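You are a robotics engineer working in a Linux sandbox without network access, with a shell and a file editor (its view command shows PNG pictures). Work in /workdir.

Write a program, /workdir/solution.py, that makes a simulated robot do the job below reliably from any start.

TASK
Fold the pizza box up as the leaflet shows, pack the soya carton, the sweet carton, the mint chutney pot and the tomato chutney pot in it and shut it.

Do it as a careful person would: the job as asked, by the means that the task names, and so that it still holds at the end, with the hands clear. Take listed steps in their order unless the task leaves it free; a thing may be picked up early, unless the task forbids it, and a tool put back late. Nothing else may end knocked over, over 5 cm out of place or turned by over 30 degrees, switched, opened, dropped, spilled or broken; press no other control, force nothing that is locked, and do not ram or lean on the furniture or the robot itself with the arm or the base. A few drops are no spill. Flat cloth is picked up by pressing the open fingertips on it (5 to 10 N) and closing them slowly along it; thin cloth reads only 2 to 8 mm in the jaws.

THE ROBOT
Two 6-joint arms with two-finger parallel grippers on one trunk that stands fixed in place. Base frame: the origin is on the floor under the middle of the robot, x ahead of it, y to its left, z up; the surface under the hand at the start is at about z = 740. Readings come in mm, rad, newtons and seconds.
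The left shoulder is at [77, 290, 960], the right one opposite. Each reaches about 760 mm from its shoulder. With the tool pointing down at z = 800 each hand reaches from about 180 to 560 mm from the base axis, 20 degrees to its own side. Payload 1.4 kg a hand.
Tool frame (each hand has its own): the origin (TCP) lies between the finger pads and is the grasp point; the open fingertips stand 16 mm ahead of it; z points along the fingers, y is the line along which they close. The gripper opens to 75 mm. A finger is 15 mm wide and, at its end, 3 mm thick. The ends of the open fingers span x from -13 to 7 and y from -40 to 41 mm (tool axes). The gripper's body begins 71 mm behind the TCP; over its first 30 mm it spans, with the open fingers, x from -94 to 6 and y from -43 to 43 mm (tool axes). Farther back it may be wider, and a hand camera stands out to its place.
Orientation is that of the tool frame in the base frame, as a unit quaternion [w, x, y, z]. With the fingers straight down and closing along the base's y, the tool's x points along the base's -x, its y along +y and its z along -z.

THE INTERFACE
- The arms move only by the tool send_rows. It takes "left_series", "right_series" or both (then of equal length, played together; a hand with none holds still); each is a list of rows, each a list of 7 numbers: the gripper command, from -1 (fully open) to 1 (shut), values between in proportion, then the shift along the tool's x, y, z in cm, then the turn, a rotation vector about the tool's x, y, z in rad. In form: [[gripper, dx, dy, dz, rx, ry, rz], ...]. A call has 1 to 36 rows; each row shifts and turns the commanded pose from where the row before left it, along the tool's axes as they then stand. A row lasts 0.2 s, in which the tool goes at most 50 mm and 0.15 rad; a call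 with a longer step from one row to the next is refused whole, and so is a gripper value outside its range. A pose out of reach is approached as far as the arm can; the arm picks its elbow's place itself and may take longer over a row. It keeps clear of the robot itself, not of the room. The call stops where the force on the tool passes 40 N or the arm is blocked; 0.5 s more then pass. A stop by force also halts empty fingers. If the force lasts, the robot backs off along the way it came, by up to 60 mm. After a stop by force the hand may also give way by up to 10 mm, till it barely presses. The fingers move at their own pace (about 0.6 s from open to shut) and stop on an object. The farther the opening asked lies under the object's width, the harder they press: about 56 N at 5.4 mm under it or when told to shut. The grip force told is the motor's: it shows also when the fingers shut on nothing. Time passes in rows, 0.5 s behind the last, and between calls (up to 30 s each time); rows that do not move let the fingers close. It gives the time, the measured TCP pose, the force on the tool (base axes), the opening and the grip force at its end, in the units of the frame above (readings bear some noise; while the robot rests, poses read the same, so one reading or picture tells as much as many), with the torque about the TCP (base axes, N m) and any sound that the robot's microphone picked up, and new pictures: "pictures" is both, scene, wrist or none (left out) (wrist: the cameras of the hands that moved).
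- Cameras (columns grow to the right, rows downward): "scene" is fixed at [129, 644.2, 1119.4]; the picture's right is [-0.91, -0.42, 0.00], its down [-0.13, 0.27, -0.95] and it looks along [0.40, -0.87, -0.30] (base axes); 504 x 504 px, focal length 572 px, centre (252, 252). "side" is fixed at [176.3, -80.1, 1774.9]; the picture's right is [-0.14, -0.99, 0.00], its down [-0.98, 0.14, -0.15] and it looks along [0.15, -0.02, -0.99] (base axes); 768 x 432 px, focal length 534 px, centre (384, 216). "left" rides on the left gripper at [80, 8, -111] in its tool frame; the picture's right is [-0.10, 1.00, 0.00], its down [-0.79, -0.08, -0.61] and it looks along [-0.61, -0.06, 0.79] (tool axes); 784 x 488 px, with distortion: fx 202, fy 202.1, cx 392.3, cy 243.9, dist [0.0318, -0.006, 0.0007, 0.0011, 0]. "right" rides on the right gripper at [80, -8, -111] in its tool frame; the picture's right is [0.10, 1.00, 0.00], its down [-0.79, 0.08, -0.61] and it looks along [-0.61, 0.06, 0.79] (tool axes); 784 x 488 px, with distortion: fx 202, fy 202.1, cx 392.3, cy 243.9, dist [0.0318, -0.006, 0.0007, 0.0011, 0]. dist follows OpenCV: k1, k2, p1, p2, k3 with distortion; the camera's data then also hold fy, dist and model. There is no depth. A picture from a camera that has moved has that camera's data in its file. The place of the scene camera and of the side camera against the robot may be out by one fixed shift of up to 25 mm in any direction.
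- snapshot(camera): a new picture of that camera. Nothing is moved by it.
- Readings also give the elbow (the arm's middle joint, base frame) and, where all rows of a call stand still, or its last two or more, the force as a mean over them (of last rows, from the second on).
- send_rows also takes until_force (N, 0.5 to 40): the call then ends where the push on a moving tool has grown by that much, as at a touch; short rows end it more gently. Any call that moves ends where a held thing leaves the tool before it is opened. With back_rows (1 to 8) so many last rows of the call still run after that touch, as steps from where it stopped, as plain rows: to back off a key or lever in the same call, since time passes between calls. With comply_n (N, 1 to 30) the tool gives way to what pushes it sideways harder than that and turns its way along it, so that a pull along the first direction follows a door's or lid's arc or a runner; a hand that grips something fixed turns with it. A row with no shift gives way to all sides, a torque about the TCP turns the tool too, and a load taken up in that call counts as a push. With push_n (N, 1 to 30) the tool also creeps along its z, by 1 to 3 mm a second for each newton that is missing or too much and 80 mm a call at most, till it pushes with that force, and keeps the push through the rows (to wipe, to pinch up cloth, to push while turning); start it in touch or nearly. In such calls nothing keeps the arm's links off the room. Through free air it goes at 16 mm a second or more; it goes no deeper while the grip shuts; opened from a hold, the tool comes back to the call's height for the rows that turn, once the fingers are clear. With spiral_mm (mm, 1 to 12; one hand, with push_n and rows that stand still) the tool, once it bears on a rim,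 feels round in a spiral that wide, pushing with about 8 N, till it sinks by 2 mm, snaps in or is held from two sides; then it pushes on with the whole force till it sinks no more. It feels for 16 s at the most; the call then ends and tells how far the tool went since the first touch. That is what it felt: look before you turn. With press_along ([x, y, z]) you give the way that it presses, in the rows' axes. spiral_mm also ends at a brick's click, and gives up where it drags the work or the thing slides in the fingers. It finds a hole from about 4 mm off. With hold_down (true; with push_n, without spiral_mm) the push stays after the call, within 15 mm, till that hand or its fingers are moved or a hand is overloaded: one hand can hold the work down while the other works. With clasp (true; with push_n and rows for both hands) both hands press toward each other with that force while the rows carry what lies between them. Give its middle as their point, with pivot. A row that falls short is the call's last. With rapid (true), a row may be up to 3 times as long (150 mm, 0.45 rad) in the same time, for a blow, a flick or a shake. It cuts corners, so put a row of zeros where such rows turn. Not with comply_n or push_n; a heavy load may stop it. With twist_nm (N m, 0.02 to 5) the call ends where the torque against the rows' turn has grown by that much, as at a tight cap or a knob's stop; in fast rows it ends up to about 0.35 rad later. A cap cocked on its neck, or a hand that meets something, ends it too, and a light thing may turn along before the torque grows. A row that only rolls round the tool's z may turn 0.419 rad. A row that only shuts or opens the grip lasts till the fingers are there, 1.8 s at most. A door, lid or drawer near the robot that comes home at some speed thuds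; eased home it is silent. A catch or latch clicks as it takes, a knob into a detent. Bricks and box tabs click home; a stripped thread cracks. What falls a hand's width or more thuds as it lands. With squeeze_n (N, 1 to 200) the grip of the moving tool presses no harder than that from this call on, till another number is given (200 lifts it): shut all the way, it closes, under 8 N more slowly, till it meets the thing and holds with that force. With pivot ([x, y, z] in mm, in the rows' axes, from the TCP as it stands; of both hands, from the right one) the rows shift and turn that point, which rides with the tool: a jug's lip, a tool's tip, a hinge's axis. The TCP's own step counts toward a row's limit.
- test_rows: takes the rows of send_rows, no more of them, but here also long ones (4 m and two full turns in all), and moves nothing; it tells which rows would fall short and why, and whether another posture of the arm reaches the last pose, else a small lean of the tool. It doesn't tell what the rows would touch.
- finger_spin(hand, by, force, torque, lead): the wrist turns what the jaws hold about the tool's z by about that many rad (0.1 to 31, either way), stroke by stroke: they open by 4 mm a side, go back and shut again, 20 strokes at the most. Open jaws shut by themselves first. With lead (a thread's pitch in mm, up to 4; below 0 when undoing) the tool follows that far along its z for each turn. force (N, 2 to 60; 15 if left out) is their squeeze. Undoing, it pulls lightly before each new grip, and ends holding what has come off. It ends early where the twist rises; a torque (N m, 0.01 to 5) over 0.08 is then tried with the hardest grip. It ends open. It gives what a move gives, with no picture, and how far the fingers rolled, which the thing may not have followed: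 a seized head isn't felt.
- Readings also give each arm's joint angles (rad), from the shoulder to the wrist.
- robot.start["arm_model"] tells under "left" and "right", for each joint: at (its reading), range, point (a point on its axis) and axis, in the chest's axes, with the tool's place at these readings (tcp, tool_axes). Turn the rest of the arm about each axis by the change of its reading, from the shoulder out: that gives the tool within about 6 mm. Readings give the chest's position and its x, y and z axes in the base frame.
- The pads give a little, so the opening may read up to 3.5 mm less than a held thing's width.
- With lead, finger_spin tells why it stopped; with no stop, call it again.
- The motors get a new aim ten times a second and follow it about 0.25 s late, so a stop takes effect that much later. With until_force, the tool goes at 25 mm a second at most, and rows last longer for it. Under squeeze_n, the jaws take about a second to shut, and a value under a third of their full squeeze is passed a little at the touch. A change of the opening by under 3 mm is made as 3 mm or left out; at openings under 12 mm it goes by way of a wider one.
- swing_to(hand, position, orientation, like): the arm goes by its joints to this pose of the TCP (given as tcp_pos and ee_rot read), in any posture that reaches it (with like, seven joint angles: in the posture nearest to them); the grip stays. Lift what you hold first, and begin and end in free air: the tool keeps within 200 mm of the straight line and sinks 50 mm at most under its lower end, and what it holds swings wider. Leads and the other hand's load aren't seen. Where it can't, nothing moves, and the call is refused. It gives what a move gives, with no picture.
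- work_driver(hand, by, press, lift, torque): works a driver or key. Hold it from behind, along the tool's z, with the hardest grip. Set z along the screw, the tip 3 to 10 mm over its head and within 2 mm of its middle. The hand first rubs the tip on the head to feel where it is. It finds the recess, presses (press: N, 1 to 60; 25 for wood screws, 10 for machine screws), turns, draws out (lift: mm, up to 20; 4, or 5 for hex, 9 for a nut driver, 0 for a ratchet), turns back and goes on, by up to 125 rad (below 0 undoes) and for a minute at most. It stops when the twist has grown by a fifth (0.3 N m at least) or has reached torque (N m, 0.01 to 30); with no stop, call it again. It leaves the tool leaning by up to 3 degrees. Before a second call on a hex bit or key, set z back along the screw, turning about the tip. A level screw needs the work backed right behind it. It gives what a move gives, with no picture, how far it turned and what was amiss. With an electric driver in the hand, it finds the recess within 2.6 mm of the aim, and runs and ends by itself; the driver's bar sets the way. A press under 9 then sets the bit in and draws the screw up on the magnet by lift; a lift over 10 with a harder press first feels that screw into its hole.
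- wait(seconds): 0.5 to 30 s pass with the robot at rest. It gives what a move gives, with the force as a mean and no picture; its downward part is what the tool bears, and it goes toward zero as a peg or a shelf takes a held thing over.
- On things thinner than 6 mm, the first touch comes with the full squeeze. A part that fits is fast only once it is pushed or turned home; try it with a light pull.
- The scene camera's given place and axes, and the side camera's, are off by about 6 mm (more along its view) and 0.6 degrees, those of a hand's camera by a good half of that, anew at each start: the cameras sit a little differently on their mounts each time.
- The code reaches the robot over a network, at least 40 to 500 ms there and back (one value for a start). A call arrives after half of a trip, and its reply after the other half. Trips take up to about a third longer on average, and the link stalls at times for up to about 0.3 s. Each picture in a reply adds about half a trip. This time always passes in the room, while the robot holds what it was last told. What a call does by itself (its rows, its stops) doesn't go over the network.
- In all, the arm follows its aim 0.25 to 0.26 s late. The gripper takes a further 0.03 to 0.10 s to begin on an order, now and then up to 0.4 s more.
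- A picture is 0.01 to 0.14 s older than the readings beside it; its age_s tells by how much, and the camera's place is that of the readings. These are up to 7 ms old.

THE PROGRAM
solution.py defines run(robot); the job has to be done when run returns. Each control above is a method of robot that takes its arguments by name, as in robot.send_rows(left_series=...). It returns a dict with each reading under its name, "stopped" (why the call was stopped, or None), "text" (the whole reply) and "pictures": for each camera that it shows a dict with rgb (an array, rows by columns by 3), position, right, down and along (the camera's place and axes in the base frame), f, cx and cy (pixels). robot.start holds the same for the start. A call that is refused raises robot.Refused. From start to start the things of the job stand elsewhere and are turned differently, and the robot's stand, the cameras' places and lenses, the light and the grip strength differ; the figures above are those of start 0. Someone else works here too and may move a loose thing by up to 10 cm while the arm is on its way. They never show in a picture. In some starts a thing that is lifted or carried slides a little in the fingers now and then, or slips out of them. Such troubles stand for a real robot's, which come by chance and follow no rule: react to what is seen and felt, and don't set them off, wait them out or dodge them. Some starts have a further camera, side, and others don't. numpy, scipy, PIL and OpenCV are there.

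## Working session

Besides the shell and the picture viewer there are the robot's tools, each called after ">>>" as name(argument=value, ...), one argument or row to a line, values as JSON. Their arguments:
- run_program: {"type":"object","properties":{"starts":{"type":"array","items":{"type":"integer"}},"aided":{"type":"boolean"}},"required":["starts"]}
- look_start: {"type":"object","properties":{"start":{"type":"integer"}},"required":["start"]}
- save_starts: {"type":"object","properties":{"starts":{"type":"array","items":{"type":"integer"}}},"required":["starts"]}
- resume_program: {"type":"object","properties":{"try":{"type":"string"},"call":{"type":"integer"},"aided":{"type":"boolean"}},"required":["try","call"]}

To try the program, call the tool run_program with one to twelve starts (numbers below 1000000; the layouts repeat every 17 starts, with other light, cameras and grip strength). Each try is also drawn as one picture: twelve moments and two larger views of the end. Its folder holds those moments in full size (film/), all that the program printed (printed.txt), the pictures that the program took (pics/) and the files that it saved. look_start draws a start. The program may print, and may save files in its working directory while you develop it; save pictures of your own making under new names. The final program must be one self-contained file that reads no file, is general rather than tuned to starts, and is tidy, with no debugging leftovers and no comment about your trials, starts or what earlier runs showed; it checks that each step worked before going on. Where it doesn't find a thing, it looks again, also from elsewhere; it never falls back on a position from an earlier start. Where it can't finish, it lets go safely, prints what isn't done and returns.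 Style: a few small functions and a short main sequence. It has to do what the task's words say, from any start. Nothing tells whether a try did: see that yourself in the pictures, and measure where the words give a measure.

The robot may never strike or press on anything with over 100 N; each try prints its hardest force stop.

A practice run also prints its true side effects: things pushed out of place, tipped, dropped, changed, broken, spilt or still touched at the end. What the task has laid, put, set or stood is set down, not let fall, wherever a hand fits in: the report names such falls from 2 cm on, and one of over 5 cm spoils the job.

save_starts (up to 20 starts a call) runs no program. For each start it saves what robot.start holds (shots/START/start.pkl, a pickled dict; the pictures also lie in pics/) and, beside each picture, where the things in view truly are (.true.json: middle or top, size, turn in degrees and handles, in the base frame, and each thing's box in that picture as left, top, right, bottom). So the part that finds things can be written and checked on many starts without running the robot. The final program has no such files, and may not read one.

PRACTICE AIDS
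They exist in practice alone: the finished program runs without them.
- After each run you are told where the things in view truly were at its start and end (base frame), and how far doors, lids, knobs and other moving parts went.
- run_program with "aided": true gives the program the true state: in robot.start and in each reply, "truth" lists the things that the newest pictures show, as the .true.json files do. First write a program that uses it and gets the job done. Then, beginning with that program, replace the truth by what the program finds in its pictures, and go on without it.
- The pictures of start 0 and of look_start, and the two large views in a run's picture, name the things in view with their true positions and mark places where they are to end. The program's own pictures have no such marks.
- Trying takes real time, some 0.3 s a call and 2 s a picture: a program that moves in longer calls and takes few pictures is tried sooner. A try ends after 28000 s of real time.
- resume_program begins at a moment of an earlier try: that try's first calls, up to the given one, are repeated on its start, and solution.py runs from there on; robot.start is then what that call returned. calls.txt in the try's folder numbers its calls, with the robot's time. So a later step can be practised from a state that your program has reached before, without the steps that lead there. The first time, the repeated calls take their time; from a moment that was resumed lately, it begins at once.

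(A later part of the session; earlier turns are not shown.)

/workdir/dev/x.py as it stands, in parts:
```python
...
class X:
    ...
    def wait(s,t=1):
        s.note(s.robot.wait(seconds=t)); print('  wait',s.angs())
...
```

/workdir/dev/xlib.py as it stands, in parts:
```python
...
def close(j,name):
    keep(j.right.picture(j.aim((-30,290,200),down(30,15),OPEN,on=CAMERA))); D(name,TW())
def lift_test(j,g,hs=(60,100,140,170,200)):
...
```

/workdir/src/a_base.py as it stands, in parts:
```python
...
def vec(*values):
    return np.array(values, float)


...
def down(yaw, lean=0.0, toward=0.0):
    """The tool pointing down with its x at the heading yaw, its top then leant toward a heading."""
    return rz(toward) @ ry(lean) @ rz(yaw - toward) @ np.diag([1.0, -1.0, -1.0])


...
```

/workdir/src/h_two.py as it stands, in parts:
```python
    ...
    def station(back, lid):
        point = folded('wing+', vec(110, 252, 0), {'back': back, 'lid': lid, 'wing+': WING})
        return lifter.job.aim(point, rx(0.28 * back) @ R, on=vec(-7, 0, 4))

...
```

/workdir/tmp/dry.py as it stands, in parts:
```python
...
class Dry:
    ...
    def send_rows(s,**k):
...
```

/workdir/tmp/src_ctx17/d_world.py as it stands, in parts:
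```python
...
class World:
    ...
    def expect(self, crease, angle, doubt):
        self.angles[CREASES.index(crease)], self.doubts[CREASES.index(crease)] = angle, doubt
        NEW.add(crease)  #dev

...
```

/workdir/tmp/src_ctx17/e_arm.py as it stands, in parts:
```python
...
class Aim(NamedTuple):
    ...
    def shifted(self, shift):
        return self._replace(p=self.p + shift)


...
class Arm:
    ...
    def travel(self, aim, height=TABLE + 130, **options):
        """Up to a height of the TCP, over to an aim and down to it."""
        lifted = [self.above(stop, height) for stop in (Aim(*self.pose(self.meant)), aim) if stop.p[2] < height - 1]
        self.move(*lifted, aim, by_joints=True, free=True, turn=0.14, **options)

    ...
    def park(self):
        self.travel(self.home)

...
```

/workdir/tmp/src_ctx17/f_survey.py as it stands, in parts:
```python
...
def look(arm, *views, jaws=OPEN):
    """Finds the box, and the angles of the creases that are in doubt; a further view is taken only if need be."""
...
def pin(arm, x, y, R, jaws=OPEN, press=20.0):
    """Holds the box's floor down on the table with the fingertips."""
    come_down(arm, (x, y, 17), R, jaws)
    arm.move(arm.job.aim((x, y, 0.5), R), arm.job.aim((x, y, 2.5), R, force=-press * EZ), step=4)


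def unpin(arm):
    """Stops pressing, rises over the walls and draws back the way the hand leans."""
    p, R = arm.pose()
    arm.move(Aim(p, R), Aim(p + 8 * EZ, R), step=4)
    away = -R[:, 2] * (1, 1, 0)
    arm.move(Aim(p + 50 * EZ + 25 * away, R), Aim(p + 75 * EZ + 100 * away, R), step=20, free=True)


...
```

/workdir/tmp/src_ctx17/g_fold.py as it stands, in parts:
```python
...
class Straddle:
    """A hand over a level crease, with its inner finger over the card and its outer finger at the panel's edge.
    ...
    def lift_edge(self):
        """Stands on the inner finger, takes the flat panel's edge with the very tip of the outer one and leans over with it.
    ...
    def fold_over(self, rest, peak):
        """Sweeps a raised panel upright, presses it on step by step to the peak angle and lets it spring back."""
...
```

View /workdir/tmp/a.png

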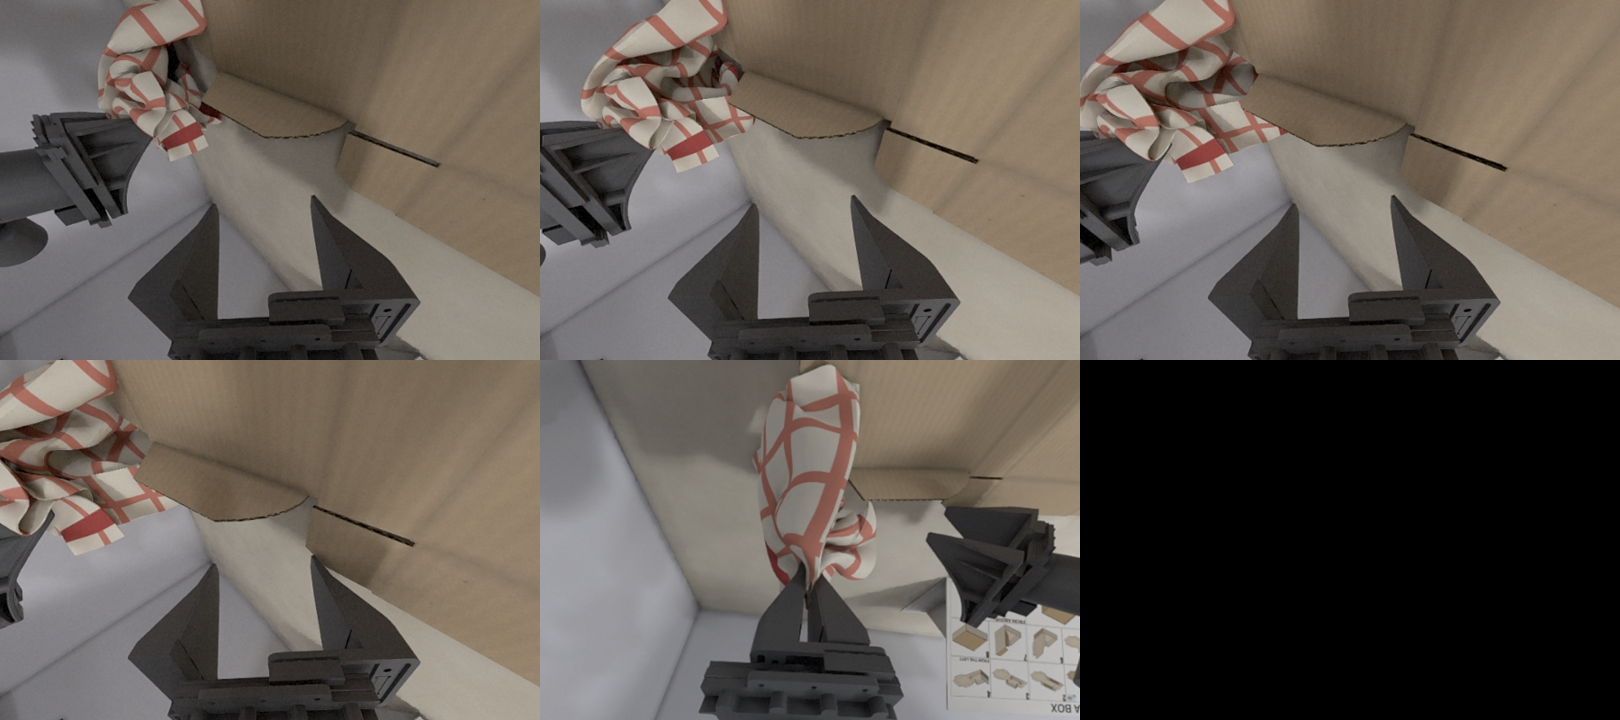

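```bash
cd /workdir && cat > dev/x10.py <<'E'
def experiment(j):
    W=j.world; arm=j.right
    lifter,sweeper=Straddle(arm,'flap',25,0),Straddle(arm,'flap',25,28)
    arm.travel(sweeper.station(90).shifted(vec(0,-40,70)),height=0)
    pin(j.left,25,188,down(-80,47,-70),0,20); W.expect('flap',10,5)
    if any(lifter.lift_edge() for _ in range(2)):
        W.expect('flap',58,24); sweeper.fold_over(0,140)
    unpin(j.left); j.left.park(); close(j,'folded'); look(arm); cp('flap')
    lift_test(j,(vec(*TW())-W.origin)@W.axes*(1,1,0)+(-8,0,6),(60,140,200,230))
E
./mk x10 134:folded:8
```

```text
134_start8 134
```

>>> resume_program(
  try="134_start8",
  call=134,
  aided=true,
)

```text
start 8: the program ran to its end; ended at 418 s after 62 calls; force stops 0; side effects: checked towel was pushed out of place; snack box left back ear is still touched; checked towel is still touched; picture: runs/138_start8/film.png
truly, at the start (base frame, mm): pizza box middle [426.0, -42.0, 742.0], turned -135.0 degrees; soya carton middle [509.0, 363.0, 764.0], turned -18.0 degrees; pizza box inside top [427.0, -44.0, 743.0], turned -135.0 degrees; sweet carton middle [534.0, 438.0, 760.0], turned -18.0 degrees; mint chutney pot middle [461.0, 218.0, 763.0], turned -19.0 degrees; tomato chutney pot middle [484.0, 289.0, 763.0], turned -18.0 degrees; pizza box right front ear middle [264.0, -39.0, 742.0], turned to 0.0 degrees (shut 90.0, open 0.0); pizza box front wall middle [343.0, 40.0, 742.0], turned to 0.0 degrees (shut 90.0, open 0.0); pizza box wall top middle [323.0, 60.0, 742.0], turned to 0.0 degrees (shut 90.0, open 0.0); pizza box inner wall middle [303.0, 80.0, 742.0], turned to 0.0 degrees (shut 90.0, open 0.0); pizza box right side middle [347.0, -122.0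, 741.0], turned to 0.0 degrees (shut 90.0, open 0.0); pizza box left front ear middle [421.0, 119.0, 742.0], turned to 0.0 degrees (shut 90.0, open 0.0); pizza box left side middle [504.0, 37.0, 742.0], turned to -0.0 degrees (shut 90.0, open 0.0); pizza box right back ear middle [429.0, -203.0, 742.0], turned to 0.1 degrees (shut 90.0, open 0.0); snack board middle [497.0, 327.0, 744.0], turned -18.0 degrees; pizza box back wall middle [508.0, -125.0, 742.0], turned to 0.1 degrees (shut 90.0, open 0.0)
truly, at the end (base frame, mm): pizza box middle [368.0, -101.0, 773.0], turned -172.0 degrees; soya carton middle [509.0, 363.0, 764.0], turned -18.0 degrees; pizza box inside top [368.0, -102.0, 775.0], turned -172.0 degrees; sweet carton middle [534.0, 438.0, 760.0], turned -18.0 degrees; mint chutney pot middle [461.0, 218.0, 763.0], turned -19.0 degrees; tomato chutney pot middle [484.0, 289.0, 763.0], turned -18.0 degrees; towel middle [479.0, -430.0, 927.0], its own corners [[506.0, -454.0, 896.0], [469.0, -478.0, 810.0], [423.0, -474.0, 858.0], [546.0, -389.0, 883.0]], 14% lying open; pizza box left back ear middle [495.0, -200.0, 783.0], turned to -12.3 degrees (shut 90.0, open 0.0); pizza box left lid wing middle [486.0, -296.0, 859.0], turned to 73.9 degrees (shut 90.0, open 0.0); pizza box lid flap middle [414.0, -398.0, 902.0], turned to 37.7 degrees (shut 90.0, open 0.0); pizza box back wall middle [384.0, -214.0, 797.0], turned to 9.4 degrees (shut 90.0, open 0.0); pizza box lid middle [400.0, -313.0, 844.0], turned to 7.2 degrees (shut 90.0, open 0.0); pizza box left side middle [479.0, -86.0, 768.0], turned to -0.1 degrees (shut 90.0, open 0.0); pizza box right lid wing middle [300.0, -330.0, 850.0], turned to 0.2 degrees (shut 90.0, open 0.0); pizza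 box right back ear middle [274.0, -229.0, 798.0], turned to 0.3 degrees (shut 90.0, open 0.0); pizza box left front ear middle [462.0, 29.0, 748.0], turned to 0.0 degrees (shut 90.0, open 0.0)
truly, parts that move: pizza box right front ear turns from 90 (shut) to 0 (open) degrees: 0 at the start, 0 to 0 on the way, 0 at the end; pizza box front wall turns from 90 (shut) to 0 (open) degrees: 0 at the start, 0 to 0 on the way, -0 at the end; pizza box wall top turns from 90 (shut) to 0 (open) degrees: 0 at the start, 0 to 0 on the way, 0 at the end; pizza box inner wall turns from 90 (shut) to 0 (open) degrees: 0 at the start, 0 to 0 on the way, 0 at the end; pizza box right side turns from 90 (shut) to 0 (open) degrees: 0 at the start, 0 to 0 on the way, 0 at the end; pizza box left front ear turns from 90 (shut) to 0 (open) degrees: 0 at the start, 0 to 0 on the way, 0 at the end; pizza box left side turns from 90 (shut) to 0 (open) degrees: -0 at the start, -0.1 to -0 on the way, -0.1 at the end; pizza box right back ear turns from 90 (shut) to 0 (open) degrees: 0.1 at the start, 0.1 to 0.3 on the way, 0.3 at the end
```

```bash
cd /workdir; ./ct 138
```

```text
138_start8
158 edge 27 57.7 9.2  flap=46
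173 peak 85/0 94/3 102/3 109/2 118/2 127/2 129/2 134/2 142/0 6.5  flap=139
178 folded [507.0, -430.0, 760.0]  lid=1 flap=73
179 look 176/176 [357. -97. 187.] flap:77
186 grip 5.5  flap=72
189 lift 60 [-3.8  3.3  0.2] 5.5 [501.0, -434.0, 776.0]
191 lift 140 [-9.4  5.1 -5.8] 5.5 [486.0, -430.0, 840.0]  back=2 lid=2 flap=69 box(363,-97,20,187,6)
193 lift 200 [-8.4  5.1 -6.5] 5.5 [482.0, -431.0, 897.0]  back=7 lid=5 be-=-6 flap=38 box(367,-99,24,188,8)
195 lift 230 [-8.1  5.5 -6.1] 5.5 [479.0, -430.0, 927.0]  back=9 lid=7 be-=-12 box(368,-101,32,188,10)
196 end t=417
```

View /workdir/tmp/a.png

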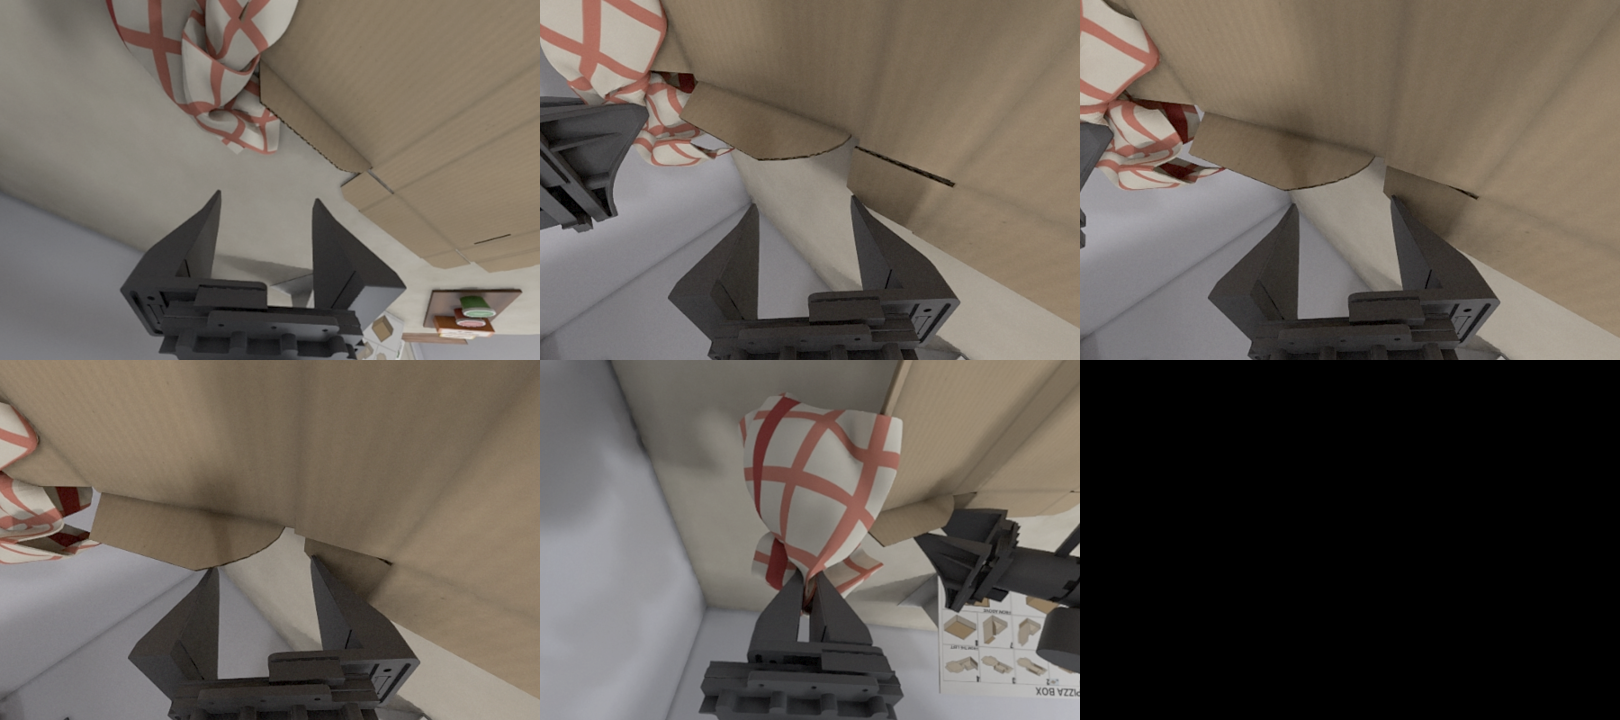

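```bash
cd /workdir && cat > solution.py <<'E'
def run(robot):
    for i in range(4):
        r = robot.send_rows(right_series=[[-1,0,0,0,0,0,0]], pictures='both')
        T = {t['name']: t for t in r.get('truth') or []}
        print(r['t'], [(n[10:], T[n].get('now'), T[n]['centre'][2]) for n in ('pizza box back wall', 'pizza box lid', 'pizza box lid flap') if n in T])
        if i < 3: robot.wait(seconds=30)
E
tail -1 runs/128_start109/calls.txt
```

```text
582 1048.4 s swing_to
```

>>> resume_program(
  try="128_start109",
  call=582,
  aided=true,
)

```text
start 109: the program ran to its end; ended at 1143 s after 7 calls; force stops 0; side effects: none; picture: runs/139_start109/film.png
truly, at the start (base frame, mm): pizza box middle [480.0, -217.0, 741.0], turned 163.0 degrees; soya carton middle [484.0, 93.0, 764.0], turned -85.0 degrees; pizza box inside top [479.0, -219.0, 743.0], turned 163.0 degrees; sweet carton middle [563.0, 100.0, 760.0], turned -85.0 degrees; mint chutney pot middle [332.0, 79.0, 763.0], turned -85.0 degrees; tomato chutney pot middle [406.0, 85.0, 763.0], turned -85.0 degrees; snack board middle [446.0, 89.0, 744.0], turned -85.0 degrees; pizza box right side middle [373.0, -185.0, 741.0], turned to 0.0 degrees (shut 90.0, open 0.0); pizza box right back ear middle [339.0, -296.0, 741.0], turned to 0.0 degrees (shut 90.0, open 0.0); pizza box back wall middle [446.0, -329.0, 741.0], turned to -0.0 degrees (shut 90.0, open 0.0); pizza box right front ear middle [407.0, -72.0, 741.0], turned to -0.0 degrees (shut 90.0, open 0.0); pizza box right lid wing middle [315.0, -409.0, 741.0], turned to 0.0 degrees (shut 90.0, open 0.0); pizza box front wall middle [513.0, -105.0, 741.0], turned to -0.0 degrees (shut 90.0, open 0.0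); pizza box lid middle [414.0, -436.0, 741.0], turned to 0.0 degrees (shut 90.0, open 0.0); pizza box inner wall middle [530.0, -51.0, 741.0], turned to 0.0 degrees (shut 90.0, open 0.0); pizza box wall top middle [522.0, -78.0, 741.0], turned to -0.0 degrees (shut 90.0, open 0.0)
truly, at the end (base frame, mm): pizza box middle [359.0, -91.0, 741.0], turned -174.0 degrees; soya carton middle [395.0, -76.0, 759.0], turned -84.0 degrees; pizza box inside top [359.0, -93.0, 743.0], turned -174.0 degrees; sweet carton middle [334.0, -101.0, 755.0], turned 6.0 degrees; mint chutney pot middle [317.0, -53.0, 758.0], turned -116.0 degrees; tomato chutney pot middle [348.0, -151.0, 758.0], turned -153.0 degrees; pizza box right back ear middle [310.0, -185.0, 767.0], turned to 89.4 degrees (shut 90.0, open 0.0); pizza box back wall middle [369.0, -183.0, 767.0], turned to 87.4 degrees (shut 90.0, open 0.0); pizza box left back ear middle [427.0, -173.0, 767.0], turned to 89.4 degrees (shut 90.0, open 0.0); pizza box right lid wing middle [277.0, -103.0, 774.0], turned to 87.9 degrees (shut 90.0, open 0.0); pizza box right side middle [273.0, -100.0, 767.0], turned to 89.8 degrees (shut 90.0, open 0.0); pizza box lid middle [360.0, -98.0, 793.0], turned to 91.4 degrees (shut 90.0, open 0.0); pizza box left lid wing middle [442.0, -86.0, 774.0], turned to 87.9 degrees (shut 90.0, open 0.0); pizza box left side middle [445.0, -82.0, 767.0], turned to 89.6 degrees (shut 90.0, open 0.0)
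truly, parts that move: pizza box right side turns from 90 (shut) to 0 (open) degrees: 0 at the start, 0 to 143.4 on the way, 89.8 at the end; pizza box right back ear turns from 90 (shut) to 0 (open) degrees: 0 at the start, -18.8 to 167.7 on the way, 89.4 at the end; pizza box back wall turns from 90 (shut) to 0 (open) degrees: -0 at the start, -0.1 to 87.4 on the way, 87.4 at the end; pizza box right front ear turns from 90 (shut) to 0 (open) degrees: -0 at the start, -18.8 to 158.8 on the way, 89.6 at the end; pizza box right lid wing turns from 90 (shut) to 0 (open) degrees: 0 at the start, 0 to 171.5 on the way, 87.9 at the end; pizza box front wall turns from 90 (shut) to 0 (open) degrees: -0 at the start, -0 to 90.9 on the way, 89.4 at the end; pizza box lid turns from 90 (shut) to 0 (open) degrees: 0 at the start, -1 to 91.7 on the way, 91.4 at the end; pizza box inner wall turns from 90 (shut) to 0 (open) degrees: 0 at the start, 0 to 108.8 on the way, 88.8 at the end
1049.1 [('back wall', 87.4, 767.0), ('lid', 91.4, 793.0)]
1080.5 [('back wall', 87.4, 767.0), ('lid', 91.4, 793.0)]
1111.9 [('back wall', 87.4, 767.0), ('lid', 91.4, 793.0)]
1143.3 [('back wall', 87.4, 767.0), ('lid', 91.4, 793.0)]
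```

```bash
cd /workdir && ./build && cmp solution.py tmp/solution_128.py && echo same
```

```text
solution.py 1834 lines; longest 146
set()
same
```

```bash
cd /workdir && python3 - <<'E'
import cv2,glob,numpy as np
I=[]
for r in('128_start109','128_start118','128_start112'):
    a=cv2.imread(sorted(glob.glob(f'runs/{r}/film/*.png'))[-1])[170:420,130:480]
    b=cv2.imread(sorted(glob.glob(f'runs/{r}/pics/*right.png'),key=lambda f:int(f.split('/')[-1].split('_')[0]))[-1])[60:310,217:567]
    I.append(cv2.resize(np.vstack([a,b]),None,fx=1.5,fy=1.5,interpolation=2))
cv2.imwrite('tmp/a.png',(255*(np.hstack(I)/255.)**.8).astype(np.uint8))
E
```

```text
(no output)
```

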